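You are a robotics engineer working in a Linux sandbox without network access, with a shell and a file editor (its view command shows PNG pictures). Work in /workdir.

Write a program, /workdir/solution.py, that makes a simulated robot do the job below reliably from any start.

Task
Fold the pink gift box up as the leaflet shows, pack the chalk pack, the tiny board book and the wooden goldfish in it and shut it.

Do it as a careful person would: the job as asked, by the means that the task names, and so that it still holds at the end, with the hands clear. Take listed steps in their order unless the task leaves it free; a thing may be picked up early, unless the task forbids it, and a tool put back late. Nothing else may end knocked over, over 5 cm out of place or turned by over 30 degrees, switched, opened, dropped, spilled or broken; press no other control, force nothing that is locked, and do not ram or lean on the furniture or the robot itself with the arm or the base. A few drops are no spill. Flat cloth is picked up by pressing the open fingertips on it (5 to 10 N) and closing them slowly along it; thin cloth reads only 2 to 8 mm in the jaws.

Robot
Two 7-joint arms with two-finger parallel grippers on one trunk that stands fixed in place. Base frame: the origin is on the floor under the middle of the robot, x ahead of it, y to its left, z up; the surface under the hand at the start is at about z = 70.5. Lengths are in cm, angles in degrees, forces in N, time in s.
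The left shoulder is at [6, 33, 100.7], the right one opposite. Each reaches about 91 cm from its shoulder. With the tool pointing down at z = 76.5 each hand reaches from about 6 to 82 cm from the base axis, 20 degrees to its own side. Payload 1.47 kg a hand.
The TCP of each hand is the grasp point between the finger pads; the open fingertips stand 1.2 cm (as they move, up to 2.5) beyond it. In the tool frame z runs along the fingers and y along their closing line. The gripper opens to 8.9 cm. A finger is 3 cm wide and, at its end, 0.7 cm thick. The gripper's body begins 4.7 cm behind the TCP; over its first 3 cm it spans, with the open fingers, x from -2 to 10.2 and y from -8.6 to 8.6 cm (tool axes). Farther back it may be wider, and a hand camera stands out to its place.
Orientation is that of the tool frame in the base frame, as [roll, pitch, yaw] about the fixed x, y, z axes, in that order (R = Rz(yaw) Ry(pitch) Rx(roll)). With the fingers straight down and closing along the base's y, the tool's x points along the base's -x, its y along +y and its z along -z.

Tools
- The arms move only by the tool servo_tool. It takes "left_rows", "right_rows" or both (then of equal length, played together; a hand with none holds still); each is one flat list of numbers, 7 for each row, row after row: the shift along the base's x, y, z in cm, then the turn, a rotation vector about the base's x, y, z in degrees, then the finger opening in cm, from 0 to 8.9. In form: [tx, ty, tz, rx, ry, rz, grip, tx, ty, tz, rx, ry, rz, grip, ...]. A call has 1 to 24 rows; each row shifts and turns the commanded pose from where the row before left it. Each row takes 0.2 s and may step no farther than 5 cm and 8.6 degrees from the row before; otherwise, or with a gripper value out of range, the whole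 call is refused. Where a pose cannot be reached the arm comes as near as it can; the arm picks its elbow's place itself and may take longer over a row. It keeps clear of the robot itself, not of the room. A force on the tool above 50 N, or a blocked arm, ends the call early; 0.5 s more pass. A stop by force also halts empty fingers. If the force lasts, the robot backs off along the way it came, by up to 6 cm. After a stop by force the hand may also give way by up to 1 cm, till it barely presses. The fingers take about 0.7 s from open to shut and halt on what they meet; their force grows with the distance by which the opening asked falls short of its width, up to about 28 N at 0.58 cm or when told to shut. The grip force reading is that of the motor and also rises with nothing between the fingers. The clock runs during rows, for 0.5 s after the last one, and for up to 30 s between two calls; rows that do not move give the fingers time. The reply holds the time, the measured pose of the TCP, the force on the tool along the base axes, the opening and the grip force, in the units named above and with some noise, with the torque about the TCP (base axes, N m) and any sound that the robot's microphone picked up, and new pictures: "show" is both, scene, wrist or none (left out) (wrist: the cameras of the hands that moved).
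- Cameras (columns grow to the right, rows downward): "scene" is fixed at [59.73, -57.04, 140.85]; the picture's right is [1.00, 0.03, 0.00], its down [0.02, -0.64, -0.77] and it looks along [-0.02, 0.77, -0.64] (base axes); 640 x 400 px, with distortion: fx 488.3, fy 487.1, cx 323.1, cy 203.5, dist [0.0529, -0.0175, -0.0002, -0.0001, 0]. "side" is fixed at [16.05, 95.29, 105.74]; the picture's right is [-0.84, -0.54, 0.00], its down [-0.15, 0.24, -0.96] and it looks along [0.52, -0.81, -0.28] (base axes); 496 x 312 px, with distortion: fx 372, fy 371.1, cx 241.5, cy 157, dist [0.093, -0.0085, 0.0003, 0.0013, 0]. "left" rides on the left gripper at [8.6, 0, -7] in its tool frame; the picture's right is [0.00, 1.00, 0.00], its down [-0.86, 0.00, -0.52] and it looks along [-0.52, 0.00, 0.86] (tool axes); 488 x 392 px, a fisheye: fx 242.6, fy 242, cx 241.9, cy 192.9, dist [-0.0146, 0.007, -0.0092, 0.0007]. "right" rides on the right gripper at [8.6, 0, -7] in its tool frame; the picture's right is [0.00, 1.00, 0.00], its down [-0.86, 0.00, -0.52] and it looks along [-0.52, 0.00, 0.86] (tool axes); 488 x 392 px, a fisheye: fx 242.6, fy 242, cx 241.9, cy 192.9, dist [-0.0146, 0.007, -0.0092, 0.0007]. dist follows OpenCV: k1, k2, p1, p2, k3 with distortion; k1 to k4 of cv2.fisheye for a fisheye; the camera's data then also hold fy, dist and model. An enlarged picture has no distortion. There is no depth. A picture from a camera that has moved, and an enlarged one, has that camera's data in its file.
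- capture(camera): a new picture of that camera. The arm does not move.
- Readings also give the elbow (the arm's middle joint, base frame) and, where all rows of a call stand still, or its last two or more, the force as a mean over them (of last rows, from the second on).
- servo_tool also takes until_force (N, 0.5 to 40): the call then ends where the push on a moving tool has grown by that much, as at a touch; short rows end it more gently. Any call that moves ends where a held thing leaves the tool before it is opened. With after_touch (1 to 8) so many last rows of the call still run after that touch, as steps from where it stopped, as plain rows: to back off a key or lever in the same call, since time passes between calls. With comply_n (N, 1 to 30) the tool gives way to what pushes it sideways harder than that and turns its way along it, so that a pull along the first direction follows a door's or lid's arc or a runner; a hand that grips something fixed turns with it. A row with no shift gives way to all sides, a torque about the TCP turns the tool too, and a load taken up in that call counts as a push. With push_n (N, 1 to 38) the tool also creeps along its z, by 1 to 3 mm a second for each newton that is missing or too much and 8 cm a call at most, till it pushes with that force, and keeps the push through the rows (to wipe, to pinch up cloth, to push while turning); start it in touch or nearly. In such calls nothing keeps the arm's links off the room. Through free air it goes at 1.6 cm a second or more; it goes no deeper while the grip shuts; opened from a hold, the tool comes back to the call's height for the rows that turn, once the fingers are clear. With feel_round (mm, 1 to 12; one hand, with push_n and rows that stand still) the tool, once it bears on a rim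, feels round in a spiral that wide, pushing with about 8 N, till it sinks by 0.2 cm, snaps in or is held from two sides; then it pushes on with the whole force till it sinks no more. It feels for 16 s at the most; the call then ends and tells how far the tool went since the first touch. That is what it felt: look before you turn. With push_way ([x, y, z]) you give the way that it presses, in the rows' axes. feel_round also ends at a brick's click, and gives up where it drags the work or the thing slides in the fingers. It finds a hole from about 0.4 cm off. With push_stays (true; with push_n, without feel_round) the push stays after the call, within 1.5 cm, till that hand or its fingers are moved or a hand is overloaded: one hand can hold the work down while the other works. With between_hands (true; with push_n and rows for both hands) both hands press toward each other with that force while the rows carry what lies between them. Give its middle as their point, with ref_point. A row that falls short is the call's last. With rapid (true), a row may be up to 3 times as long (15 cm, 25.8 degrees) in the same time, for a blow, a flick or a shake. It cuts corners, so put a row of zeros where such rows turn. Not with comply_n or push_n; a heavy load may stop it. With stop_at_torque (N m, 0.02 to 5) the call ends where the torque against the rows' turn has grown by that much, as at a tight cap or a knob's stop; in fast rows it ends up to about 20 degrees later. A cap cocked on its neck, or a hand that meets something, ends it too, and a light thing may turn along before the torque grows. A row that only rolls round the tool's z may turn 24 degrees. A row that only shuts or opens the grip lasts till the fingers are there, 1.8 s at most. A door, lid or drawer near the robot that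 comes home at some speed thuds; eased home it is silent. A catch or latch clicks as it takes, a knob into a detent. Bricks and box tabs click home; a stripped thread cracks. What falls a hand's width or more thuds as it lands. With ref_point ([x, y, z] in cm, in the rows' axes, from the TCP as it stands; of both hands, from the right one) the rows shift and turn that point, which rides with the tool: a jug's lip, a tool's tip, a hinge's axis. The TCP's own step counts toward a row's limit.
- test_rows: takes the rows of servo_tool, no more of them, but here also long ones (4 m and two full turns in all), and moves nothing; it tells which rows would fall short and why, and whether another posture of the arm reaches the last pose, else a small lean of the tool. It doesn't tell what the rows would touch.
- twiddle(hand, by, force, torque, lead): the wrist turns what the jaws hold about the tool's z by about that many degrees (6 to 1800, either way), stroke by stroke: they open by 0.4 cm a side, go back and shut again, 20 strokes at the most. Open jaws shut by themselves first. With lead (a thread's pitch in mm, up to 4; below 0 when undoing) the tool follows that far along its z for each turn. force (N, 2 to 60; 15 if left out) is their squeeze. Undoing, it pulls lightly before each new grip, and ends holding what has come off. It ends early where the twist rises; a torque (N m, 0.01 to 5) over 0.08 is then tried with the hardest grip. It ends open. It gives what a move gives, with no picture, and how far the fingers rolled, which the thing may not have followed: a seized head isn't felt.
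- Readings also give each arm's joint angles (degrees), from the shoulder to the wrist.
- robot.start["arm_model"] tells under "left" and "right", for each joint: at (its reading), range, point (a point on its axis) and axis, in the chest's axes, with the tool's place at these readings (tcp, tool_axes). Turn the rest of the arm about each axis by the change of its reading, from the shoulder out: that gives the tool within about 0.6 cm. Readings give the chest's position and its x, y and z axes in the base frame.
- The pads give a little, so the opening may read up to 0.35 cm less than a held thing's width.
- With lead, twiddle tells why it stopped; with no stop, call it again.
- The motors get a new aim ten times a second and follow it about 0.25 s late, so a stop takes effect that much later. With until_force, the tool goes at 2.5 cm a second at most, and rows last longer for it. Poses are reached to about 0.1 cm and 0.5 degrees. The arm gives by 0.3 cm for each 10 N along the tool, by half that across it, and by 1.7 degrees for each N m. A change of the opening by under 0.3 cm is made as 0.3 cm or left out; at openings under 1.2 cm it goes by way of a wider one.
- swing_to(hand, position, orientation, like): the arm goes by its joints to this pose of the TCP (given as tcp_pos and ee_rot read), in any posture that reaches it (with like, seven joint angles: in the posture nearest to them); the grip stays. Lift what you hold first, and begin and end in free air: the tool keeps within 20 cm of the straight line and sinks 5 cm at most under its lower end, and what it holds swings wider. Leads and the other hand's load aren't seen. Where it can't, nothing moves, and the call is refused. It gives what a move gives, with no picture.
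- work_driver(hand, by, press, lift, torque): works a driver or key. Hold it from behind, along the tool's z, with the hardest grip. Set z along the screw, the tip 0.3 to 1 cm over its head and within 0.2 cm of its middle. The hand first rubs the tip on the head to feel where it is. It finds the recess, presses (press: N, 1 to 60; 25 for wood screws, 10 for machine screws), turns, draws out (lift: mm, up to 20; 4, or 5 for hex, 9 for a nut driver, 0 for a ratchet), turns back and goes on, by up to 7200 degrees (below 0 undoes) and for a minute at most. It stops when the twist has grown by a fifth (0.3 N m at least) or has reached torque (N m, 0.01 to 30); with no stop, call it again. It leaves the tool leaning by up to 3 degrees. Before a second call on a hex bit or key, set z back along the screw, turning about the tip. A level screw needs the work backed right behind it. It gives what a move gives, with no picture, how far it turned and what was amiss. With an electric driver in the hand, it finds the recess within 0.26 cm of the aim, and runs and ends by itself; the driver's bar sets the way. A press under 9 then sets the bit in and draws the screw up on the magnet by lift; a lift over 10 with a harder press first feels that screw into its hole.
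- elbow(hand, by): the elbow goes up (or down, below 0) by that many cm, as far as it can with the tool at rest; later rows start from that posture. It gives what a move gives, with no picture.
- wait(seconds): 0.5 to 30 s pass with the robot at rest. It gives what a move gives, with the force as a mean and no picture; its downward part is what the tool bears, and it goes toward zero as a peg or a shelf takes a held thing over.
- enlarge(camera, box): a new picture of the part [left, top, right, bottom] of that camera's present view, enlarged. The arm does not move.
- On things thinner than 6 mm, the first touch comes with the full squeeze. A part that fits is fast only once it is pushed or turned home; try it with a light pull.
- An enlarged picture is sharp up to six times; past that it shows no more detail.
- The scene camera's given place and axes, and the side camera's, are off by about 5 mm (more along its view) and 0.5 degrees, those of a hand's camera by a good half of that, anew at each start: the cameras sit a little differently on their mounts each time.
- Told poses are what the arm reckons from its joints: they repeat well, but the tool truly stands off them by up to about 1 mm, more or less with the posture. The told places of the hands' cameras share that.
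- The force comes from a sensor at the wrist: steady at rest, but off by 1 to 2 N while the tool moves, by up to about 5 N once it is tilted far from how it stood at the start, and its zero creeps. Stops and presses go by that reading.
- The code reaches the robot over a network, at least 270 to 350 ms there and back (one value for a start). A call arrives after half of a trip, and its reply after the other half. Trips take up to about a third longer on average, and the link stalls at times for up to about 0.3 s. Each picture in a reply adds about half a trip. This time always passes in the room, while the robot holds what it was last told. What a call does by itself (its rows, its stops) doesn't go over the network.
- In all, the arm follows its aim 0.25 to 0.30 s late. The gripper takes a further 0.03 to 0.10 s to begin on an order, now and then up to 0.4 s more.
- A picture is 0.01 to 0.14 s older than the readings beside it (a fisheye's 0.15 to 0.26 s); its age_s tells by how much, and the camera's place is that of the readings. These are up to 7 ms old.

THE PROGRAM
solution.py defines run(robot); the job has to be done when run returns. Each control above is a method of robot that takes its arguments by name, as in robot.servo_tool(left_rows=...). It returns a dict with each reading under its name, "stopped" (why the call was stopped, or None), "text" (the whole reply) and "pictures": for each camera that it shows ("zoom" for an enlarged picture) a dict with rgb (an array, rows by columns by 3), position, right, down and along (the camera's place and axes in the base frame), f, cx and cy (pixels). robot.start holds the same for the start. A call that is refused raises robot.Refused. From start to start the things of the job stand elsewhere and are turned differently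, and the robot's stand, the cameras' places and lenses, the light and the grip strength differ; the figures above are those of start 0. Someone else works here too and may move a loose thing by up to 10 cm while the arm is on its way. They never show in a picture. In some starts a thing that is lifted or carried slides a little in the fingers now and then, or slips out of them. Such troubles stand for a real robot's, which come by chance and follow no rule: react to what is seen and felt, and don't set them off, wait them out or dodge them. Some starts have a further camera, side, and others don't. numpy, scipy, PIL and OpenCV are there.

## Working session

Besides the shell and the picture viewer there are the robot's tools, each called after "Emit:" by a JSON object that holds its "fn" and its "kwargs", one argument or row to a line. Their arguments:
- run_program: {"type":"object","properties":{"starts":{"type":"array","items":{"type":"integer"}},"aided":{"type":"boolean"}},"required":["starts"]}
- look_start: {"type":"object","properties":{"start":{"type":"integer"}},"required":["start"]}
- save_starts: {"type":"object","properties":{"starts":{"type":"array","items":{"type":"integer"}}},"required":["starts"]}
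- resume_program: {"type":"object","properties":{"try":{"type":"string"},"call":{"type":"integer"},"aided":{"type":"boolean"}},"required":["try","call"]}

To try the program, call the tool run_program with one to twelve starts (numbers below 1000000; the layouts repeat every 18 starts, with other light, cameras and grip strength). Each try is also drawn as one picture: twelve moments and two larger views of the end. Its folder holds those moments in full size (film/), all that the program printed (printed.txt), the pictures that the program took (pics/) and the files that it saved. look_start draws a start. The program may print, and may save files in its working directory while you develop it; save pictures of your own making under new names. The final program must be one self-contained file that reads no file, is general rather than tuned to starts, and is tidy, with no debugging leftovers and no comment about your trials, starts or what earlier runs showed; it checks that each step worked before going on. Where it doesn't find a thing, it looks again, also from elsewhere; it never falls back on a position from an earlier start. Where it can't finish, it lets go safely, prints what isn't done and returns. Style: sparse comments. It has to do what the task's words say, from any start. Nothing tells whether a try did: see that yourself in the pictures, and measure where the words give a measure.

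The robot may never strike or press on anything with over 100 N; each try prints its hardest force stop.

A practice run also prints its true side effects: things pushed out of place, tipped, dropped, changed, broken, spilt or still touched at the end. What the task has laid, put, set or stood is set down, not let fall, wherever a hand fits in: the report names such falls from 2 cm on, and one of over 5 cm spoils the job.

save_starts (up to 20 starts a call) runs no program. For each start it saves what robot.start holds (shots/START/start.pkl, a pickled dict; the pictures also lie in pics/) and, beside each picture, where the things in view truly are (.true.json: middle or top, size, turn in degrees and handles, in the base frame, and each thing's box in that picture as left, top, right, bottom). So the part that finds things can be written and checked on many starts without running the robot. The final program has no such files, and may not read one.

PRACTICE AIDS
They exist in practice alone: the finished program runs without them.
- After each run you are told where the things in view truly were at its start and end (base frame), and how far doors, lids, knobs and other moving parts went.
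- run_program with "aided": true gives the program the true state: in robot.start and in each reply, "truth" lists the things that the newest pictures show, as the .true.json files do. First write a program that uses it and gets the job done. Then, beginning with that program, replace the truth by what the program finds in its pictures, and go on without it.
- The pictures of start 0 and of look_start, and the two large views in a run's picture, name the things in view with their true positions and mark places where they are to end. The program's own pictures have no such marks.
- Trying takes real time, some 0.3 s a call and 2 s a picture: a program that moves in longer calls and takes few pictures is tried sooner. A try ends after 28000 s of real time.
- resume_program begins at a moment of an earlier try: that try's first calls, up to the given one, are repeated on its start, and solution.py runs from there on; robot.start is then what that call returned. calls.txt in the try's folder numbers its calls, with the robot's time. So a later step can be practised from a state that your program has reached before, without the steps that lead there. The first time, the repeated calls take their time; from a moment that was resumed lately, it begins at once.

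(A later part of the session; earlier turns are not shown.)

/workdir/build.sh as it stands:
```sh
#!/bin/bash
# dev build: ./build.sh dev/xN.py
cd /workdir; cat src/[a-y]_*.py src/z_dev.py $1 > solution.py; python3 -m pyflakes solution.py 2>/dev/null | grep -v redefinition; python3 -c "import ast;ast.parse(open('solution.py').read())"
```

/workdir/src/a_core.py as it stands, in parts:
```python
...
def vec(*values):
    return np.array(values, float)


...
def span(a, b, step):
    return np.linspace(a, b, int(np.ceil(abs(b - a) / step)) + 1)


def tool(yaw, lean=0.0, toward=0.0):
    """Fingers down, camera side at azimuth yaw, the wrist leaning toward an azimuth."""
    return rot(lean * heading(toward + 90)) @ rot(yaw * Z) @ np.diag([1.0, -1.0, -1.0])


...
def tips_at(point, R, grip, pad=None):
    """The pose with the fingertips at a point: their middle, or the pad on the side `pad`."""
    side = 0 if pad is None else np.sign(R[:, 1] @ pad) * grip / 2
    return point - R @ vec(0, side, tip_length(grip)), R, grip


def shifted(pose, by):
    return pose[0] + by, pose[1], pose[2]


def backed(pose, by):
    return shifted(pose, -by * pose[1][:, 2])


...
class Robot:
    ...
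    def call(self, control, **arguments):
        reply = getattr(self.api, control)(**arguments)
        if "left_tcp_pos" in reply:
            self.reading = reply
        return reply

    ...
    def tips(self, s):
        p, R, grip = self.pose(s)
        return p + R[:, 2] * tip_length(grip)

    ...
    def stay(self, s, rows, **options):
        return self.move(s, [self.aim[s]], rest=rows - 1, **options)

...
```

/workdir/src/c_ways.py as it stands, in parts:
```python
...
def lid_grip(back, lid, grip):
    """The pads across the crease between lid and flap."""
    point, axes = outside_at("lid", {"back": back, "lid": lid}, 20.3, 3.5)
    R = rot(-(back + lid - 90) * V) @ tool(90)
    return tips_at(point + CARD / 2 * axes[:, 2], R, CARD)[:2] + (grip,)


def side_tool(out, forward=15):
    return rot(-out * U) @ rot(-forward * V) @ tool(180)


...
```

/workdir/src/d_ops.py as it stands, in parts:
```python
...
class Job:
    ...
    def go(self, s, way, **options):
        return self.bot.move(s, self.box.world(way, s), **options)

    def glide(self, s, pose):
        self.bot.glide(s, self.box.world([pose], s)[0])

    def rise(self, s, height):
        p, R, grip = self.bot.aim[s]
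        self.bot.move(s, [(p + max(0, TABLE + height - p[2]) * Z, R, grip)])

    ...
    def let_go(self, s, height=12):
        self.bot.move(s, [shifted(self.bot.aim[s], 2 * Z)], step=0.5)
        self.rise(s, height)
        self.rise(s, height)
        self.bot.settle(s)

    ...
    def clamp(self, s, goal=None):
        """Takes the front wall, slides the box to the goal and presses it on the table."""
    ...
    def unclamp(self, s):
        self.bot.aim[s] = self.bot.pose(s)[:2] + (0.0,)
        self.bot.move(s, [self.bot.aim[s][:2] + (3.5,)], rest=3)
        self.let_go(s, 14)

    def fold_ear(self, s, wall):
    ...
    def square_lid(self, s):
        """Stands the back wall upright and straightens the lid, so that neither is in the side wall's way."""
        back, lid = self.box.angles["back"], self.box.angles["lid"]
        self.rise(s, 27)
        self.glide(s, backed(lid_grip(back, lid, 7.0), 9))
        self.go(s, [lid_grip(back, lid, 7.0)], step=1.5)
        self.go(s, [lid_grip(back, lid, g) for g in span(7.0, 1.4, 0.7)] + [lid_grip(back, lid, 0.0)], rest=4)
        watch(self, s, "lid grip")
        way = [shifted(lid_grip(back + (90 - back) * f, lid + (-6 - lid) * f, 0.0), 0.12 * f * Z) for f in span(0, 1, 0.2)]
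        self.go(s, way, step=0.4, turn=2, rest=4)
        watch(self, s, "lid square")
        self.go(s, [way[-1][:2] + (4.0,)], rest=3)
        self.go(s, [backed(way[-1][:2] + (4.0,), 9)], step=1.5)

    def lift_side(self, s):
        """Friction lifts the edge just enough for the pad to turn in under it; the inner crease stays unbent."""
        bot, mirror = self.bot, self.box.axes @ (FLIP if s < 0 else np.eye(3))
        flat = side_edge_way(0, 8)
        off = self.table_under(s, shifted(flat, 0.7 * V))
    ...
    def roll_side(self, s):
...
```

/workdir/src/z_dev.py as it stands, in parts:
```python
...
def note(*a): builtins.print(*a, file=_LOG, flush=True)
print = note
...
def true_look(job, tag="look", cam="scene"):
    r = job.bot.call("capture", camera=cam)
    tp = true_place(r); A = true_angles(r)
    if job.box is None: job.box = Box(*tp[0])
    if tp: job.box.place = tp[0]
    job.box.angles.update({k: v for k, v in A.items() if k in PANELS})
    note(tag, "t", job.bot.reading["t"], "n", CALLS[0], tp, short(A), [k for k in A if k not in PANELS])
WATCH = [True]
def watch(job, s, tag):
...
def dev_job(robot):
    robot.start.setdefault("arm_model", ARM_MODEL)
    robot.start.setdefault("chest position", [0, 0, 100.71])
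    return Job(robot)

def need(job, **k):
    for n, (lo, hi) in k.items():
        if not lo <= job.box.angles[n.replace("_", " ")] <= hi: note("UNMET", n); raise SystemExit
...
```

```bash
cd /workdir; python3 - <<'E'
import re
s=open('src/d_ops.py').read()
s=s.replace("way = [shifted(lid_grip(back + (90 - back) * f, lid + (-6 - lid) * f, 0.0), 0.12 * f * Z) for f in span(0, 1, 0.2)]",
"way = [lid_grip(back + (98 - back) * f, lid + (-20 - lid) * f, 0.0) for f in span(0, 1, 0.1)]")
s=s.replace("""        watch(self, s, "lid square")
        self.go(s, [way[-1][:2] + (4.0,)], rest=3)
        self.go(s, [backed(way[-1][:2] + (4.0,), 9)], step=1.5)
""","""        watch(self, s, "lid square")
        self.bot.call("wait", seconds=5)
        self.go(s, [lid_grip(88, -3, 0.0)], step=0.4, turn=2, rest=2)
        watch(self, s, "eased")
        self.go(s, [lid_grip(88, -3, 5.0)], rest=3)
        watch(self, s, "open")
        self.go(s, [backed(lid_grip(88, -3, 5.0), 9)], step=1.5)
""")
open('src/d_ops.py','w').write(s)
E
cat > dev/x6.py <<'E'
@guarded
def run(robot):
    job = dev_job(robot); bot = job.bot
    true_look(job)
    job.square_lid(1); true_look(job, "UP"); need(job, back=(80, 95), lid=(-15, 7))
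    job.glide(1, tips_at(vec(-2, 22, 24), tool(180), 5))
    job.lift_side(1); true_look(job, "LIFT"); need(job, left_top=(30, 60))
    job.roll_side(1); true_look(job, "SIDE", "left"); need(job, left_outer=(85, 95))
    job.unclamp(-1); job.glide(-1, tips_at(vec(-2, 22, 24), tool(20), 0)); true_look(job, "FREE")
    job.clamp(1); true_look(job, "CLAMP"); WATCH[0] = False
    job.fold_ear(-1, "back"); job.rise(-1, 16); true_look(job, "BEAR")
    job.fold_ear(-1, "front"); job.rise(-1, 16); true_look(job, "FEAR"); need(job, right_front_ear=(70, 110), right_back_ear=(70, 110))
    job.lift_side(-1); true_look(job, "LIFT"); need(job, right_top=(30, 60)); WATCH[0] = True
    job.roll_side(-1); true_look(job, "SIDE", "right")
E
./build.sh dev/x6.py; cat chk.py; cat c1.py | head -40
```

```text
import sys,glob
exec(open('src/a_core.py').read()); exec(open('src/c_ways.py').read())
def blk(x0,x1,y0,y1,z0,z1,d=.35):
    g=np.array(np.meshgrid(span(x0,x1,d),span(y0,y1,d),span(z0,z1,d))).reshape(3,-1).T
    m=(g==[x0,y0,z0]).any(1)|(g==[x1,y1,z1]).any(1); return g[m]
def quad(a,b,c,d,n=10):
    s,t=np.meshgrid(np.linspace(0,1,n),np.linspace(0,1,n)); s=s.reshape(-1,1);t=t.reshape(-1,1)
    return (1-s)*(1-t)*np.array(a)+s*(1-t)*np.array(b)+s*t*np.array(c)+(1-s)*t*np.array(d)
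def hand(g):
    t=tip_length(g); h=g/2; P={}
    pl=blk(-1.6,1.6,h,h+.65,t-4.1,t,.3); pl=pl[~((abs(pl[:,0])>1.45)&(pl[:,2]>t-.15))]
    f=np.r_[pl,blk(-.8,.8,h+.65,h+1.33,t-4.1,t-.9)]
    P['f+']=f; P['f-']=f*[1,-1,1]
    yk=h+5.1-1.0*(g/8.9)**1.5; zk=-4.4-2.6*(g/8.9)**1.7
    L=np.r_[tuple(np.r_[quad((x,h+.1,t-4.1),(x,h+1.5,t-4.2),(x*.6,yk,zk),(x,.8,-4.7)),quad((x*.6,yk,zk),(x*.6,yk,zk-1),(x*.6,4.8,-9.5),(x*.6,4.8,-4.7),7)] for x in(-1.4,1.4))]
    P['link']=np.r_[L,L*[1,-1,1]]
    B=blk(-1,1,-1,1,0,1,.08); P['body']=np.c_[B[:,0]*(2.2+1.5*np.minimum(1,B[:,2]*1.3)),B[:,1]*(5-B[:,2]),-4.7-10.3*B[:,2]]
    P['blackbox']=blk(-5.7,-3.3,-1.7,1.7,-12,-8,.5)
    P['cam']=np.r_[tuple(quad((9,y,-6.3),(10.4,y,-8.7),(8.4,y,-10),(7,y,-7.7),6) for y in np.linspace(-2,2,7))+(quad((3.3,-.7,-12.3),(3.3,.7,-12.3),(7.7,.7,-9),(7.7,-.7,-9),8),)]
    a,z=np.meshgrid(np.arange(0,360,12),np.arange(-29,-15,1.)); P['wrist']=np.c_[4.5*cosd(a.ravel()),4.5*sind(a.ravel()),z.ravel()]
    return P
def hand_pts(pose): return {k:pose[0]+v@pose[1].T for k,v in hand(pose[2]).items()}
def dist(pts,name,ang):
    R,t=panel_frame(name,ang); q=(pts-t)@R; O=np.array(PANELS[name][3],float); A=O;Bq=np.roll(O,-1,0); e=Bq-A
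    d=q[:,None,:2]-A; s=np.clip((d*e).sum(2)/(e*e).sum(1),0,1); dd=np.linalg.norm(d-s[...,None]*e,axis=2).min(1)
    cr=((A[:,1]>q[:,None,1])!=(Bq[:,1]>q[:,None,1]))&(q[:,None,0]<e[:,0]*(q[:,None,1]-A[:,1])/(e[:,1]+1e-12)+A[:,0])
    dd[cr.sum(1)%2==1]=0
    return np.hypot(dd,np.maximum(abs(q[:,2])-CARD/2,0)).min()
def mirror(p): return (FLIP@p[0],FLIP@p[1]@FLIP,p[2])
from scipy.spatial import cKDTree
def check(tag,steps,other=None,work=(),lim=1.0,edge=-6.5,owork=('floor',)):
    out={}
    def put(k,d,i):
        if k not in out or d<out[k][0]: out[k]=(d,i)
    O=hand_pts(other) if other is not None else {}
    T=cKDTree(np.concatenate(list(O.values()))) if O else None
    for i,pose,ang in steps:
        H=hand_pts(pose)
        for k,p in H.items():
            for n in PANELS:
                if not(k[0]=='f' and n in work): put(k+'/'+n,dist(p,n,ang),i)
            on=p[:,0]>edge
            if on.any(): put(k+'/table',p[on,2].min(),i)
            if T: put('HANDS',T.query(p)[0].min()-2,i)
        for k,p in O.items():
            for n in PANELS:
                if not(k[0]=='f' and n in owork): put('other '+k+'/'+n,dist(p,n,ang),i)
    print(tag,'| hands %.1f@%s'%(out['HANDS'][0]+2,out['HANDS'][1]) if O else '','|','; '.join('%s %.1f@%s'%(k,d,i) for k,(d,i) in sorted(out.items(),key=lambda kv:kv[1][0]) if d<lim and k!='HANDS'))
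exec(open('chk.py').read())
C=mirror(clamp_pose(.28))
for w,l in ((75,12),(87,19)):
  A={'front':90,'back':w,'lid':l,'left back ear':88,'left front ear':88}; ow=('floor','front')
  check('slift',[((a,b),side_way(a,b,2.6),{**A,**side_angles(a,b)}) for a,b in((14,14),(30,14),(50,14),(70,14),(90,14),(90,40),(90,70),(90,100))],C,['left inner'],owork=ow)
  check('fork',[((a,b),side_fork_way(a,b),{**A,**side_angles(a,b)}) for a,b in [(30,50),(50,50),(70,58)]+[(90,b) for b in range(65,181,10)]],C,['left inner','left outer','left top','left front ear','left back ear'],owork=ow)
  check('up',[(a,upright_way(a),{**A,'back':max(a,w)}) for a in (55,65,75,85,93)]+[(d,backed(upright_way(55),d),A) for d in (3,7)],C,['back'],owork=ow)
```

Emit:
{"fn": "resume_program", "kwargs": {
  "try": "028_start2",
  "call": 168,
  "aided": true
}}

```text
start 2: the program ran to its end; ended at 690 s after 142 calls; force stops 0; side effects: gift box front is still touched; picture: runs/041_start2/film.png
truly, at the start (base frame, cm): pink gift box middle [50.4, 26.2, 70.6], turned -85.0 degrees; chalk pack middle [53.6, -12.2, 71.9], turned -98.0 degrees; pink gift box inside top [50.8, 26.3, 70.8], turned -85.0 degrees; tiny board book middle [48.6, -22.7, 71.9], turned -81.0 degrees; wooden goldfish middle [44.8, -11.4, 71.9], turned -85.0 degrees; pink gift box right outer wall middle [51.3, 14.5, 70.6], turned to -0.0 degrees (shut 90.0, open 0.0); pink gift box front wall middle [42.1, 25.6, 70.6], turned to 0.0 degrees (shut 90.0, open 0.0); pink gift box right front ear middle [43.1, 14.7, 70.6], turned to -0.0 degrees (shut 90.0, open 0.0); pink gift box right wall top middle [51.6, 11.3, 70.6], turned to 0.0 degrees (shut 90.0, open 0.0); pink gift box back wall middle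 [58.7, 26.9, 70.6], turned to -0.0 degrees (shut 90.0, open 0.0); pink gift box right back ear middle [59.4, 16.0, 70.6], turned to 0.0 degrees (shut 90.0, open 0.0); pink gift box right inner wall middle [51.8, 8.1, 70.6], turned to 0.0 degrees (shut 90.0, open 0.0); wooden play tray middle [48.8, -18.2, 71.2], turned -93.0 degrees; pink gift box left outer wall middle [49.4, 37.9, 70.6], turned to -0.0 degrees (shut 90.0, open 0.0); pink gift box left front ear middle [41.4, 36.4, 70.6], turned to -0.0 degrees (shut 90.0, open 0.0); pink gift box left back ear middle [57.6, 37.7, 70.6], turned to 0.0 degrees (shut 90.0, open 0.0)
truly, at the end (base frame, cm): pink gift box middle [43.8, 22.6, 70.7], turned -94.0 degrees; chalk pack middle [53.6, -12.2, 71.9], turned -98.0 degrees; pink gift box inside top [44.2, 22.6, 70.8], turned -94.0 degrees; tiny board book middle [48.6, -22.7, 71.9], turned -81.0 degrees; wooden goldfish middle [44.8, -11.4, 71.9], turned -85.0 degrees; pink gift box front wall middle [38.4, 23.0, 73.5], turned to 89.6 degrees (shut 90.0, open 0.0); pink gift box right wall top middle [43.2, 14.1, 76.5], turned to 77.0 degrees (shut 90.0, open 0.0); pink gift box left wall top middle [44.5, 31.1, 76.5], turned to 77.7 degrees (shut 90.0, open 0.0); pink gift box left inner wall middle [44.4, 30.7, 73.7], turned to 101.4 degrees (shut 90.0, open 0.0); pink gift box left outer wall middle [44.5, 31.4, 73.6], turned to 89.6 degrees (shut 90.0, open 0.0); pink gift box right lid wing middle [49.7, 12.3, 81.7], turned to 0.0 degrees (shut 90.0, open 0.0); pink gift box right inner wall middle [43.2, 14.5, 73.8], turned to 102.1 degrees (shut 90.0, open 0.0); pink gift box right outer wall middle [43.1, 13.8, 73.6], turned to 89.6 degrees (shut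 90.0, open 0.0); pink gift box right front ear middle [40.1, 14.3, 73.4], turned to 89.5 degrees (shut 90.0, open 0.0); pink gift box left back ear middle [47.8, 30.8, 73.6], turned to 89.5 degrees (shut 90.0, open 0.0); pink gift box right back ear middle [46.5, 13.8, 73.6], turned to 89.5 degrees (shut 90.0, open 0.0)
truly, parts that move: pink gift box right outer wall turns from 90 (shut) to 0 (open) degrees: -0 at the start, -0 to 90.7 on the way, 89.6 at the end; pink gift box front wall turns from 90 (shut) to 0 (open) degrees: 0 at the start, 0 to 91.1 on the way, 89.6 at the end; pink gift box right front ear turns from 90 (shut) to 0 (open) degrees: -0 at the start, -1.1 to 156.6 on the way, 89.5 at the end; pink gift box right wall top turns from 90 (shut) to 0 (open) degrees: 0 at the start, 0 to 95.5 on the way, 77 at the end; pink gift box back wall turns from 90 (shut) to 0 (open) degrees: -0 at the start, -0 to 92.5 on the way, 83.6 at the end; pink gift box right back ear turns from 90 (shut) to 0 (open) degrees: 0 at the start, -1.2 to 157.2 on the way, 89.5 at the end; pink gift box right inner wall turns from 90 (shut) to 0 (open) degrees: 0 at the start, 0 to 108.6 on the way, 102.1 at the end; pink gift box left outer wall turns from 90 (shut) to 0 (open) degrees: -0 at the start, -0 to 90.6 on the way, 89.6 at the end
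```

```bash
cd /workdir; ./lg
```

```text
== runs/041_start2
look t 396.3 n 1 (array([43.2, 22.8, -4.7]), 0, 70.7) back=75 front=90 lfe=93 lid=17 rbe=-1 rfe=-1 []
  lid grip   err [ 0.01  0.14 -0.18] [ 0.  0. -0.] F [-0.1  0.3  0.2] w 0.28 | back=75 front=90 lfe=93 lid=17 rbe=-1 rfe=-1 | d [0. 0. 0.] tilt 0 n 6
  lid square err [ 0.06  0.16 -0.05] [ 0. -1. -0.] F [2.2 0.1 3.2] w 0.32 | back=92 flap=-2 front=90 lfe=93 lid=-12 rbe=-1 rfe=-1 | d [0. 0. 0.] tilt 0 n 8
  eased      err [-0.02  0.15 -0.14] [ 0.  0. -0.] F [ 0.1 -0.3 -0.3] w 0.28 | back=87 front=90 lfe=93 lid=-3 rbe=-1 rfe=-1 | d [ 0.   0.  -0.3] tilt 0 n 11
  open       err [-0.03  0.15 -0.19] [ 0.  0. -0.] F [-0.   0.   0.1] w 4.97 | back=83 front=90 lfe=93 lid=-2 rbe=-1 rfe=-1 | d [ 0.   0.  -0.3] tilt 0 n 13
UP t 427.2 n 15 (array([43.2 , 22.8 , -5.01]), 0, 70.7) back=83 front=90 lfe=93 lid=-2 rbe=-1 rfe=-1 []
table -0.027949397422261074
  edge       err [0.07 0.32 0.09] [ 1. -1.  0.] F [0.4 6.9 0.5] w 5.08 | back=83 front=90 lbe=88 lfe=93 rbe=-1 rfe=-1 | d [ 0.  -0.1 -0.2] tilt 0 n 25
  lifted     err [0.08 0.08 0.06] [ 1. -1.  0.] F [0.5 5.8 0.8] w 5.08 | back=83 front=90 lbe=88 lfe=93 li=6 lo=2 lt=6 rbe=-1 rfe=-1 | d [ 0.  -0.1 -0.1] tilt 0 n 27
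  lifted     err [0.09 0.03 0.12] [ 1. -0.  0.] F [0.1 5.9 1.6] w 5.08 | back=83 front=90 lbe=88 lfe=93 li=14 lo=2 lt=14 rbe=-1 rfe=-1 | d [ 0.  -0.1 -0.1] tilt 0 n 29
  lifted     err [ 0.09 -0.1   0.1 ] [ 1. -0.  0.] F [-0.3  5.3  3.3] w 5.08 | back=83 front=90 lbe=88 lfe=93 li=19 lt=28 rfe=-1 | d [ 0.  -0.1 -0.1] tilt 0 n 31
  free       err [0. 0. 0.] [0. 0. 0.] F [-0.1  0.1  0.1] w 4.97 | back=83 front=90 lbe=88 lfe=93 li=4 lt=9 rbe=-1 rfe=-1 | d [ 0.  -0.1 -0.1] tilt 0 n 34
  under      err [-0.01 -0.07 -0.  ] [ 0. -0. -0.] F [ 0.4  0.7 -0.2] w 4.99 | back=82 front=90 lbe=88 lfe=93 li=7 lo=1 lt=12 rbe=-1 rfe=-1 | d [ 0.  -0.1 -0.1] tilt 0 n 37
  outer      err [ 0.05 -0.09 -0.07] [ 0. -0. -0.] F [0.6 1.  0.8] w 4.99 | back=82 front=90 lbe=89 lfe=93 li=9 lo=89 lt=17 lid=-2 rfe=-1 | d [ 0.  -0.1 -0.1] tilt 0 n 40
  top 50     err [ 0.07  0.01 -0.04] [ 0.  0. -0.] F [-0.2  3.7  1.1] w 5.04 | back=82 front=90 lbe=91 lfe=94 li=15 lo=91 lt=31 lid=-2 rfe=-1 | d [ 0.  -0.2  0.1] tilt 0 n 42
  top 80     err [ 0.06 -0.13  0.02] [ 0. -0. -0.] F [1.1 1.5 1.7] w 4.99 | back=82 front=90 lbe=91 lfe=94 li=15 lo=91 lt=68 lid=-2 rfe=-1 | d [ 0.  -0.2  0.1] tilt 0 n 44
  top 110    err [ 0.09 -0.11  0.09] [ 0. -0. -0.] F [0.4 0.7 3.9] w 5.04 | back=83 front=90 lbe=91 lfe=94 li=23 lo=90 lt=87 lid=-2 rfe=-1 | d [ 0.  -0.2  0.1] tilt 0 n 46
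LIFT t 483.3 n 48 (array([43.2 , 22.6 , -4.86]), 0, 70.7) back=83 front=90 lfe=93 li=9 lo=51 lt=44 rbe=-1 rfe=-1 []
  fork       err [ 0.06 -0.07 -0.08] [-0. -0. -0.] F [0.7 0.8 0.8] w 4.44 | back=83 front=90 lbe=90 lfe=93 li=11 lo=90 lt=61 rfe=-1 | d [ 0.  0. -0.] tilt 0 n 51
  fork 95    err [ 0.14 -0.   -0.04] [-0. -0. -0.] F [-0.3  0.5  1.3] w 4.44 | back=83 front=90 lbe=90 lfe=93 li=15 lo=90 lt=79 rfe=-1 | d [ 0.   0.1 -0. ] tilt 0 n 53
  fork 120   err [ 0.15 -0.06 -0.06] [-0.  0. -0.] F [0.5 0.4 2.9] w 4.16 | back=84 front=90 lbe=90 lfe=93 li=30 lo=90 lt=90 lid=-2 rfe=-1 | d [ 0.   0.1 -0. ] tilt 0 n 55
  fork 150   err [ 0.09 -0.08 -0.05] [ 0. -0. -0.] F [ 0.3 -0.4  2. ] w 3.24 | back=85 front=90 lbe=90 lfe=93 li=54 lo=90 lt=94 rfe=-1 | d [0. 0. 0.] tilt 0 n 57
  fork 168   err [ 0.11 -0.01 -0.03] [-0.  0. -0.] F [ 0.3 -0.1  0.3] w 2.00 | back=84 front=90 lbe=89 lfe=89 li=82 lo=89 lt=85 rfe=-1 ro=1 | d [ 0.  0. -0.] tilt 0 n 59
  fork 180   err [ 0.01 -0.01 -0.13] [ 0. -0. -0.] F [ 0.6 -0.1 -2.8] w 1.03 | back=84 front=91 lbe=90 lfe=90 li=108 lo=90 lt=70 rfe=-1 ro=1 | d [0.  0.1 0. ] tilt 2 n 61
  pinch      err [-0.06  0.08 -0.14] [-0.  0. -0.] F [ 0.  -1.1 -1.2] w 0.92 | back=84 front=91 lbe=90 lfe=90 li=108 lo=90 lt=72 rfe=-1 ro=1 | d [0.  0.1 0.2] tilt 1 n 63
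SIDE t 514.3 n 66 (array([43.2 , 22.7 , -4.86]), 0, 70.7) back=83 front=90 lbe=90 lfe=90 li=103 lo=90 lt=76 rfe=-1 ro=1 []
FREE t 526.8 n 73 (array([43.5 , 22.6 , -4.35]), 0, 70.6) back=83 front=90 lbe=90 lfe=90 li=103 lo=90 lt=76 lid=-2 []
  clamp      err [-0.05  0.04  0.02] [-0. -0.  0.] F [ 0.1 -0.2  0.6] w 0.28 | back=83 front=90 lbe=90 lfe=90 li=103 lo=90 lt=76 lid=-2 rfe=-1 ro=1 | d [0.1 0.  0.5] tilt 0 n 79
  clamped    err [-0.01  0.05  0.01] [-0. -0.  0.] F [-3.2 -0.4 10.9] w 0.32 | back=83 front=90 lbe=90 lfe=90 li=102 lo=90 lt=77 lid=-2 rfe=-1 ro=1 | d [0.1 0.  0.5] tilt 0 n 81
CLAMP t 542.2 n 82 (array([43.6 , 22.6 , -3.86]), 0, 70.7) back=83 front=90 lbe=90 lfe=90 li=102 lo=90 lt=77 lid=-2 rfe=-1 ro=1 []
  back ear   err [ 0.05  0.01 -0.06] [-0. -0. -0.] F [ 0.5 -0.8 -1.3] w 0.00 n 86
  back ear   err [ 0.04  0.06 -0.04] [ 0.  0. -0.] F [-0.8 -0.5 -1.2] w 0.00 n 87
BEAR t 576.5 n 92 (array([43.7 , 22.7 , -3.85]), 0, 70.7) back=83 front=90 lbe=90 lfe=90 li=102 lo=90 lt=77 lid=-2 rfe=-1 []
  front ear  err [ 0.09  0.01 -0.1 ] [-0.  0.  0.] F [-0.4 -1.6 -1.5] w 0.00 n 95
  front ear  err [ 0.03 -0.06 -0.18] [-0. -0.  0.] F [ 0.8 -1.2 -1.5] w 0.00 n 96
FEAR t 605.5 n 101 (array([43.8 , 22.6 , -4.05]), 0, 70.7) back=83 front=90 lbe=90 lfe=90 li=102 lo=90 lt=77 lid=-2 rfe=93 []
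table -0.05794939742226221
  edge       err [ 0.1  -0.44  0.  ] [-1.  0. -0.] F [-0.8 -6.7  2.6] w 4.99 n 110
  lifted     err [ 0.11 -0.22 -0.13] [-0.  0. -0.] F [ 0.1 -6.5 -0.3] w 4.97 n 111
  lifted     err [ 0.13 -0.26 -0.16] [-1.  0. -0.] F [-0.5 -6.7  0.4] w 4.99 n 112
  lifted     err [ 0.14 -0.1  -0.03] [-0.  0. -0.] F [ 0.1 -5.1  1.6] w 4.97 n 113
  free       err [0. 0. 0.] [0. 0. 0.] F [-0.1 -0.3 -0.9] w 4.88 n 115
  under      err [0.04 0.04 0.03] [-0. -0.  0.] F [ 0.3 -0.9 -1.3] w 4.88 n 117
  outer      err [ 0.03  0.02 -0.  ] [0. 0. 0.] F [-0.3 -1.2 -0.2] w 4.88 n 119
  top 50     err [ 0.1  -0.15  0.01] [-0.  0.  0.] F [ 0.2 -3.9 -0.6] w 4.92 n 120
  top 80     err [ 0.1  -0.06  0.09] [ 0. -0.  0.] F [ 0.7 -2.   1.2] w 4.88 n 121
  top 110    err [-0.01  0.15  0.25] [ 0. -0.  0.] F [ 0.4 -1.1  2.7] w 4.88 n 122
LIFT t 658.4 n 124 (array([43.8, 22.7, -4.2]), 0, 70.7) back=84 front=90 lbe=89 lfe=90 li=102 lo=90 lt=78 ri=10 ro=51 rt=44 []
  fork       err [ 0.08 -0.06  0.02] [0. 0. 0.] F [ 0.2 -0.8 -0.6] w 4.55 | front=90 lfe=90 li=102 lo=90 lt=78 rbe=89 rfe=93 ri=13 ro=85 rt=64 | d [0. 0. 0.] tilt 0 n 127
  fork 95    err [ 0.03 -0.01 -0.03] [0. 0. 0.] F [-0.3 -0.5  0.1] w 4.55 | front=90 lfe=90 li=102 lo=90 lt=78 rbe=89 rfe=93 ri=17 ro=86 rt=80 | d [0. 0. 0.] tilt 0 n 129
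  fork 120   err [ 0.09 -0.04  0.07] [0. 0. 0.] F [ 0.3 -0.2  1.9] w 4.28 | front=90 lbe=89 lfe=90 li=102 lo=90 lt=78 rbe=90 rfe=93 ri=28 ro=89 rt=92 | d [0. 0. 0.] tilt 0 n 131
  fork 150   err [ 0.02 -0.04 -0.02] [0. 0. 0.] F [0.4 0.8 1.1] w 3.24 | front=90 lbe=90 lfe=90 li=102 lo=90 lt=78 rbe=89 rfe=91 ri=55 ro=89 rt=96 | d [0. 0. 0.] tilt 0 n 133
  fork 168   err [0.05 0.07 0.01] [ 0.  0. -0.] F [ 0.6  2.9 -0.5] w 2.12 | front=90 lbe=90 lfe=90 li=102 lo=90 lt=78 rbe=89 rfe=89 ri=74 ro=89 rt=90 | d [ 0.  -0.1 -0.2] tilt 0 n 135
  fork 180   err [ 0.05 -0.07 -0.18] [0. 0. 0.] F [ 0.4  1.2 -2.9] w 1.03 | front=90 lbe=90 lfe=90 li=102 lo=90 lt=78 rbe=90 rfe=90 ri=109 ro=90 rt=70 | d [ 0.  -0.1 -0.2] tilt 0 n 137
  pinch      err [ 0.07 -0.09 -0.17] [ 0. -0.  0.] F [ 0.3 -0.8 -3.7] w 0.92 | front=90 lbe=90 lfe=90 li=101 lo=90 lt=78 rbe=90 rfe=90 ri=108 ro=90 rt=72 | d [ 0.  -0.1  0. ] tilt 0 n 139
SIDE t 689.0 n 142 (array([43.8 , 22.6 , -4.44]), 0, 70.7) front=90 lbe=90 li=101 lo=90 lt=78 rbe=90 rfe=90 ri=102 ro=90 rt=77 []
```

```bash
cd /workdir; ls runs/041_start2/pics | tail -20; grep -n -i "click\|heard" runs/041_start2/*.txt | head; cat mont.py; cat runs/041_start2/printed.txt | head
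```

```text
312_scene.json
312_scene.png
336_scene.json
336_scene.png
339_scene.json
339_scene.png
341_scene.json
341_scene.png
343_scene.json
343_scene.png
345_scene.json
345_scene.png
347_scene.json
347_scene.png
349_scene.json
349_scene.png
351_scene.json
351_scene.png
354_right.json
354_right.png
import sys,cv2,numpy as np
# mont.py out scale cols [crop x0,y0,x1,y1|-] files...
out,sc,cols,crop=sys.argv[1],float(sys.argv[2]),int(sys.argv[3]),sys.argv[4]
ims=[]
for f in sys.argv[5:]:
    im=cv2.imread(f)
    if crop!='-':
        x0,y0,x1,y1=map(int,crop.split(',')); im=im[y0:y1,x0:x1]
    im=(255*(im/255.)**0.65).astype(np.uint8)
    im=cv2.resize(im,None,fx=sc,fy=sc,interpolation=cv2.INTER_CUBIC)
    cv2.putText(im,f.split('/')[-1][:-4],(3,12),0,.4,(0,255,255)); ims.append(im)
h=max(i.shape[0] for i in ims); w=max(i.shape[1] for i in ims)
ims=[np.pad(i,((0,h-i.shape[0]),(0,w-i.shape[1]),(0,0))) for i in ims]
while len(ims)%cols: ims.append(ims[0]*0)
cv2.imwrite(out,np.vstack([np.hstack(ims[i:i+cols]) for i in range(0,len(ims),cols)]))
```

View /workdir/runs/041_start2/film.png

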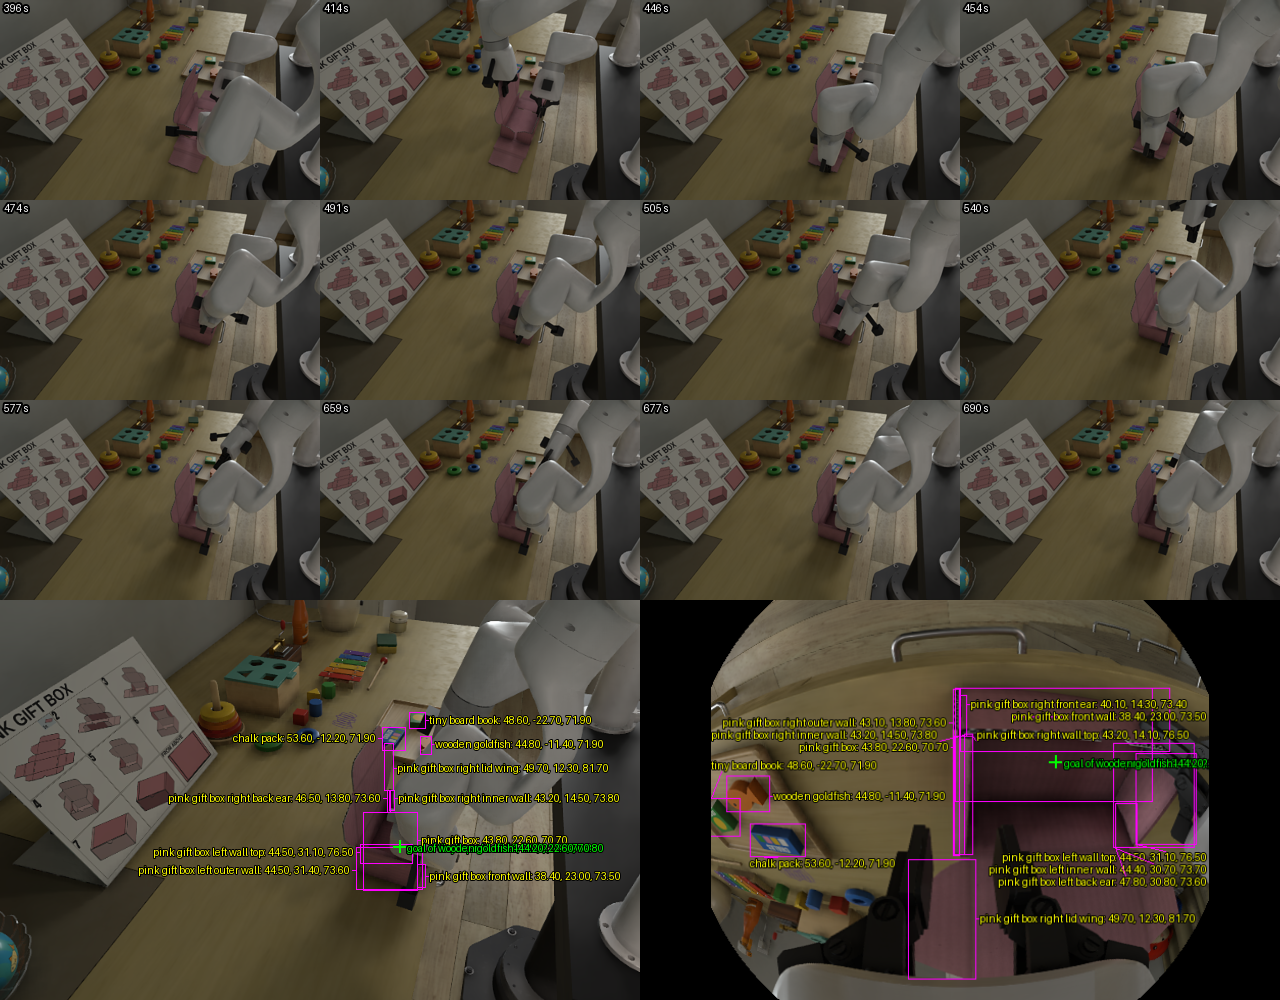

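```bash
cd /workdir; tail -5 runs/041_start2/calls.txt | cut -c1-200; cat > dev/x7.py <<'E'
@guarded
def run(robot):
    job = dev_job(robot); bot = job.bot
    true_look(job)
    s = -1
    pose = tips_at(vec(-1.2, 8.1, 6.25), side_tool(0, 0), 0.0)
    job.go(s, [shifted(pose, 4 * Z)], rest=4)
    job.go(s, [shifted(pose, 0.6 * Z)])
    for f in (3, 6, 10, 15):
        bot.stay(s, 8, push_n=f, push_way=[0, 0, -1])
        watch(job, s, "press %d" % f); note(bot.tips(s))
    job.let_go(s, 12)
    true_look(job, "SEATED", "right")
E
./build.sh dev/x7.py
```

```text
306 685.0 s servo_tool
307 685.3 s capture
308 687.4 s servo_tool
309 689.0 s servo_tool
310 689.3 s capture
```

Emit:
{"fn": "resume_program", "kwargs": {
  "try": "041_start2",
  "call": 310,
  "aided": true
}}

```text
start 2: the program ran to its end; ended at 711 s after 16 calls; force stops 0; side effects: gift box front is still touched; picture: runs/042_start2/film.png
truly, at the start (base frame, cm): pink gift box middle [50.4, 26.2, 70.6], turned -85.0 degrees; chalk pack middle [53.6, -12.2, 71.9], turned -98.0 degrees; pink gift box inside top [50.8, 26.3, 70.8], turned -85.0 degrees; tiny board book middle [48.6, -22.7, 71.9], turned -81.0 degrees; wooden goldfish middle [44.8, -11.4, 71.9], turned -85.0 degrees; pink gift box right outer wall middle [51.3, 14.5, 70.6], turned to -0.0 degrees (shut 90.0, open 0.0); pink gift box front wall middle [42.1, 25.6, 70.6], turned to 0.0 degrees (shut 90.0, open 0.0); pink gift box right front ear middle [43.1, 14.7, 70.6], turned to -0.0 degrees (shut 90.0, open 0.0); pink gift box right wall top middle [51.6, 11.3, 70.6], turned to 0.0 degrees (shut 90.0, open 0.0); pink gift box back wall middle [58.7, 26.9, 70.6], turned to -0.0 degrees (shut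 90.0, open 0.0); pink gift box right back ear middle [59.4, 16.0, 70.6], turned to 0.0 degrees (shut 90.0, open 0.0); pink gift box right inner wall middle [51.8, 8.1, 70.6], turned to 0.0 degrees (shut 90.0, open 0.0); wooden play tray middle [48.8, -18.2, 71.2], turned -93.0 degrees; pink gift box left outer wall middle [49.4, 37.9, 70.6], turned to -0.0 degrees (shut 90.0, open 0.0); pink gift box left front ear middle [41.4, 36.4, 70.6], turned to -0.0 degrees (shut 90.0, open 0.0); pink gift box left back ear middle [57.6, 37.7, 70.6], turned to 0.0 degrees (shut 90.0, open 0.0)
truly, at the end (base frame, cm): pink gift box middle [43.8, 22.6, 70.7], turned -94.0 degrees; chalk pack middle [53.6, -12.2, 71.9], turned -98.0 degrees; pink gift box inside top [44.2, 22.6, 70.8], turned -94.0 degrees; tiny board book middle [48.6, -22.7, 71.9], turned -81.0 degrees; wooden goldfish middle [44.8, -11.4, 71.9], turned -85.0 degrees; pink gift box right wall top middle [43.1, 14.1, 76.5], turned to 90.4 degrees (shut 90.0, open 0.0); pink gift box left front ear middle [41.4, 31.3, 73.4], turned to 89.5 degrees (shut 90.0, open 0.0); pink gift box front wall middle [38.4, 23.0, 73.5], turned to 89.6 degrees (shut 90.0, open 0.0); pink gift box left wall top middle [44.5, 31.1, 76.5], turned to 77.7 degrees (shut 90.0, open 0.0); pink gift box left inner wall middle [44.4, 30.7, 73.7], turned to 101.4 degrees (shut 90.0, open 0.0); pink gift box left outer wall middle [44.5, 31.4, 73.6], turned to 89.6 degrees (shut 90.0, open 0.0); pink gift box right inner wall middle [43.2, 14.5, 73.6], turned to 88.9 degrees (shut 90.0, open 0.0); pink gift box right outer wall middle [43.1, 13.8, 73.6], turned to 89.5 degrees (shut 90.0, open 0.0); pink gift box right lid wing middle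 [49.0, 12.3, 81.7], turned to 0.0 degrees (shut 90.0, open 0.0); pink gift box right front ear middle [40.1, 14.3, 73.4], turned to 89.5 degrees (shut 90.0, open 0.0); pink gift box right back ear middle [46.3, 13.9, 73.5], turned to 89.4 degrees (shut 90.0, open 0.0)
truly, parts that move: pink gift box right outer wall turns from 90 (shut) to 0 (open) degrees: -0 at the start, -0 to 90.7 on the way, 89.5 at the end; pink gift box front wall turns from 90 (shut) to 0 (open) degrees: 0 at the start, 0 to 91.1 on the way, 89.6 at the end; pink gift box right front ear turns from 90 (shut) to 0 (open) degrees: -0 at the start, -1.1 to 156.6 on the way, 89.5 at the end; pink gift box right wall top turns from 90 (shut) to 0 (open) degrees: 0 at the start, 0 to 95.5 on the way, 90.4 at the end; pink gift box back wall turns from 90 (shut) to 0 (open) degrees: -0 at the start, -0 to 92.5 on the way, 83.6 at the end; pink gift box right back ear turns from 90 (shut) to 0 (open) degrees: 0 at the start, -1.2 to 157.2 on the way, 89.4 at the end; pink gift box right inner wall turns from 90 (shut) to 0 (open) degrees: 0 at the start, 0 to 108.6 on the way, 88.9 at the end; pink gift box left outer wall turns from 90 (shut) to 0 (open) degrees: -0 at the start, -0 to 90.6 on the way, 89.6 at the end
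```

```bash
cd /workdir; ./lg
```

```text
== runs/042_start2
look t 689.3 n 1 (array([43.8 , 22.6 , -4.44]), 0, 70.7) front=90 lbe=89 lfe=90 li=101 lo=90 lt=78 rfe=90 ri=102 ro=90 rt=77 []
   ! 4 ['heard: click, click']
  press 3    err [ 0.04  0.09 -0.71] [ 0. -0. -0.] F [-0.4 -0.9  1.2] w 0.00 | front=90 lfe=90 li=101 lo=90 lt=78 rbe=90 rfe=90 ri=99 ro=90 rt=81 | d [0. 0. 0.] tilt 0 n 5
[42.03 14.71 76.64]
  press 6    err [ 0.04  0.13 -0.73] [ 0. -0. -0.] F [-1.9 -1.4  5.6] w 0.00 | front=90 lfe=90 li=101 lo=90 lt=78 rbe=90 rfe=90 ri=99 ro=90 rt=81 | d [0. 0. 0.] tilt 0 n 7
[42.04 14.75 76.62]
  press 10   err [ 0.04  0.14 -0.76] [ 0. -0. -0.] F [-3.  -3.1  9.5] w 0.00 | front=90 lfe=90 li=101 lo=90 lt=78 rbe=90 rfe=90 ri=97 ro=90 rt=82 | d [0. 0. 0.] tilt 0 n 9
[42.04 14.76 76.59]
  press 15   err [ 0.04  0.18 -0.88] [ 0. -0. -0.] F [-3.7 -4.8 14. ] w 0.00 | front=90 lfe=90 li=101 lo=90 lt=78 rbe=90 rfe=90 ri=89 ro=90 rt=92 | d [0. 0. 0.] tilt 0 n 11
[42.04 14.8  76.47]
SEATED t 710.4 n 16 (array([43.8 , 22.6 , -4.44]), 0, 70.7) front=90 lfe=90 li=101 lo=90 lt=78 rbe=89 rfe=90 ri=89 ro=90 rt=90 []
```

```bash
cd /workdir
python3 - <<'E'
import json,glob,numpy as np
for s in range(18):
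    T={}
    for f in glob.glob(f'shots/{s}/pics/*.true.json'):
        d=json.load(open(f)); d=d if isinstance(d,list) else d.get('things',d)
        for t in d: T[t['name']]=t
    if s==0: print(T['wooden goldfish'],T['wooden play tray'],T['pink gift box inside'],sep='\n')
    o=''
    for n in ('chalk pack','tiny board book','wooden goldfish','wooden play tray'):
        t=T.get(n)
        if t: o+=' | %s %5.1f %5.1f yaw %4.0f %s'%(n.split()[-1],*t['centre'][:2],t['yaw'],t['size'] if n!='wooden play tray' else '')
    print(s,o)
E
```

```text
{'name': 'wooden goldfish', 'centre': [50.9, 0.1, 71.9], 'size': [6.7, 3.6, 1.6], 'yaw': -82.0, 'tilt': 0, 'foot_top_z': [71.1, 72.7], 'box': [58, 147, 88, 171]}
{'name': 'wooden play tray', 'centre': [55.2, -6.6, 71.2], 'size': [27.0, 20.0, 1.4], 'yaw': -90.0, 'tilt': 0, 'foot_top_z': [70.5, 71.9], 'box': [11, 124, 118, 218]}
{'name': 'pink gift box inside', 'top': [57.4, 28.8, 70.8], 'size': [13.2, 8.1], 'yaw': -70.0}
0  | pack  59.8  -0.3 yaw  -95 [7.5, 4.2, 1.6] | book  55.2 -11.1 yaw  -78 [5.2, 5.2, 1.7] | goldfish  50.9   0.1 yaw  -82 [6.7, 3.6, 1.6] | tray  55.2  -6.6 yaw  -90 
1  | pack  53.3 -26.1 yaw   83 [7.5, 4.2, 1.6] | book  58.3 -15.6 yaw  100 [5.2, 5.2, 1.7] | goldfish  62.1 -26.9 yaw   96 [6.7, 3.6, 1.6]
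2  | pack  53.6 -12.2 yaw  -98 [7.5, 4.2, 1.6] | book  48.6 -22.7 yaw  -81 [5.2, 5.2, 1.7] | goldfish  44.8 -11.4 yaw  -85 [6.7, 3.6, 1.6] | tray  48.8 -18.2 yaw  -93 
3  | pack  65.1  -7.2 yaw  -94 [7.5, 4.2, 1.6] | book  60.7 -18.0 yaw  -77 [5.2, 5.2, 1.7] | goldfish  56.2  -7.0 yaw  -81 [6.7, 3.6, 1.6] | tray  60.6 -13.5 yaw  -89 
4  | pack  48.5  -9.4 yaw  -16 [7.5, 4.2, 1.6] | book  58.1 -16.0 yaw    1 [5.2, 5.2, 1.7] | goldfish  46.4 -18.1 yaw   -3 [6.7, 3.6, 1.6] | tray  53.7 -15.2 yaw  -11 
5  | pack  66.7 -10.1 yaw   81 [7.5, 4.2, 1.6] | book  72.0   0.3 yaw   98 [5.2, 5.2, 1.7] | goldfish  75.5 -11.1 yaw   94 [6.7, 3.6, 1.6] | tray  71.7  -4.2 yaw   86 
6  | pack  55.6 -18.5 yaw   77 [7.5, 4.2, 1.6] | book  61.7  -8.6 yaw   94 [5.2, 5.2, 1.7] | goldfish  64.4 -20.2 yaw   90 [6.7, 3.6, 1.6] | tray  61.1 -13.0 yaw   82 
7  | pack  61.4 -17.4 yaw  -93 [7.5, 4.2, 1.6] | book  57.1 -28.3 yaw  -76 [5.2, 5.2, 1.7] | goldfish  52.5 -17.3 yaw  -80 [6.7, 3.6, 1.6] | tray  56.9 -23.8 yaw  -88 
8  | pack  65.3  -3.5 yaw  -94 [7.5, 4.2, 1.6] | book  60.8 -14.2 yaw  -77 [5.2, 5.2, 1.7] | goldfish  56.4  -3.1 yaw  -81 [6.7, 3.6, 1.6] | tray  60.7  -9.7 yaw  -89 
9  | pack  60.9  -6.7 yaw -101 [7.5, 4.2, 1.6] | book  55.3 -16.9 yaw  -84 [5.2, 5.2, 1.7] | goldfish  52.1  -5.4 yaw  -88 [6.7, 3.6, 1.6] | tray  55.7 -12.4 yaw  -96 
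10  | pack  59.1 -30.6 yaw   88 [7.5, 4.2, 1.6] | book  63.0 -19.6 yaw  105 [5.2, 5.2, 1.7] | goldfish  68.0 -30.5 yaw  101 [6.7, 3.6, 1.6] | tray  63.3 -24.1 yaw   93 
11  | pack  56.6 -21.5 yaw   86 [7.5, 4.2, 1.6] | book  61.0 -10.7 yaw  103 [5.2, 5.2, 1.7] | goldfish  65.5 -21.7 yaw   99 [6.7, 3.6, 1.6] | tray  61.0 -15.2 yaw   91 
12  | pack  49.4 -23.4 yaw   77 [7.5, 4.2, 1.6] | book  55.4 -13.5 yaw   94 [5.2, 5.2, 1.7] | goldfish  58.1 -25.1 yaw   90 [6.7, 3.6, 1.6] | tray  54.8 -17.9 yaw   82 
13  | pack  61.2  -6.2 yaw  -90 [7.5, 4.2, 1.6] | book  57.6 -17.3 yaw  -73 [5.2, 5.2, 1.7] | goldfish  52.3  -6.6 yaw  -77 [6.7, 3.6, 1.6] | tray  57.2 -12.8 yaw  -85 
14  | pack  62.8   2.2 yaw  -88 [7.5, 4.2, 1.6] | book  59.6  -9.0 yaw  -71 [5.2, 5.2, 1.7] | goldfish  53.9   1.5 yaw  -75 [6.7, 3.6, 1.6] | tray  59.0  -4.5 yaw  -83 
15  | pack  64.5 -22.2 yaw -169 [7.5, 4.2, 1.6] | book  53.0 -20.7 yaw -152 [5.2, 5.2, 1.7] | goldfish  62.5 -13.5 yaw -156 [6.7, 3.6, 1.6] | tray  57.3 -19.5 yaw -164 
16  | pack  47.8 -29.0 yaw   82 [7.5, 4.2, 1.6] | book  53.0 -18.6 yaw   99 [5.2, 5.2, 1.7] | goldfish  56.7 -29.9 yaw   95 [6.7, 3.6, 1.6] | tray  52.8 -23.1 yaw   87 
17  | pack  56.3 -16.0 yaw    2 [7.5, 4.2, 1.6] | book  67.5 -19.2 yaw   19 [5.2, 5.2, 1.7] | goldfish  57.1 -24.9 yaw   15 [6.7, 3.6, 1.6] | tray  63.1 -19.8 yaw    7 
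```

```bash
cd /workdir; ls shots/2/pics; python3 mont.py v/a.png 1.6 2 - shots/2/pics/000_right.png shots/5/pics/000_right.png runs/042_start2/pics/*_right.png 2>&1 | tail -1; cat r1.py
```

```text
000_left.json
000_left.png
000_left.true.json
000_right.json
000_right.png
000_right.true.json
000_scene.json
000_scene.png
000_scene.true.json
000_side.json
000_side.png
000_side.true.json
exec(open('src/a_core.py').read()); exec(open('src/c_ways.py').read())
import pickle
st=pickle.load(open('shots/2/start.pkl','rb'))
A={s:Arm(st,n) for s,n in HAND.items()}
def miss(s,way,place):
    out=[]
    for p,R,g in Box(*place).world(way,s):
        q,m=A[s].solve(p,R); out.append(m)
    return max(out)
ways={'bear':[shifted(backed(ear_way('back',83,-20),7),4*Z)]+[ear_way('back',83,b) for b in(-20,30,90,158)],
'fear':[shifted(backed(ear_way('front',90,-20),7),4*Z)]+[ear_way('front',90,b) for b in(-20,30,90,158)],
'side':[side_way(0,30),side_way(50,50),side_way(90,50),side_fork_way(180)],
'clamp':[shifted(clamp_pose(3.5),9*Z),clamp_pose(0)]}
if __name__=='__main__':
  for s in (1,-1):
    for x in (42,48,54):
      for y in (22,12,0):
        print(s,x,y,' | '.join('%d:'%ph+''.join(k[0].upper() if miss(s,w,(x,y,ph))<.1 else '.' for k,w in ways.items()) for ph in (-30,-15,0,15,30,45)))
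```

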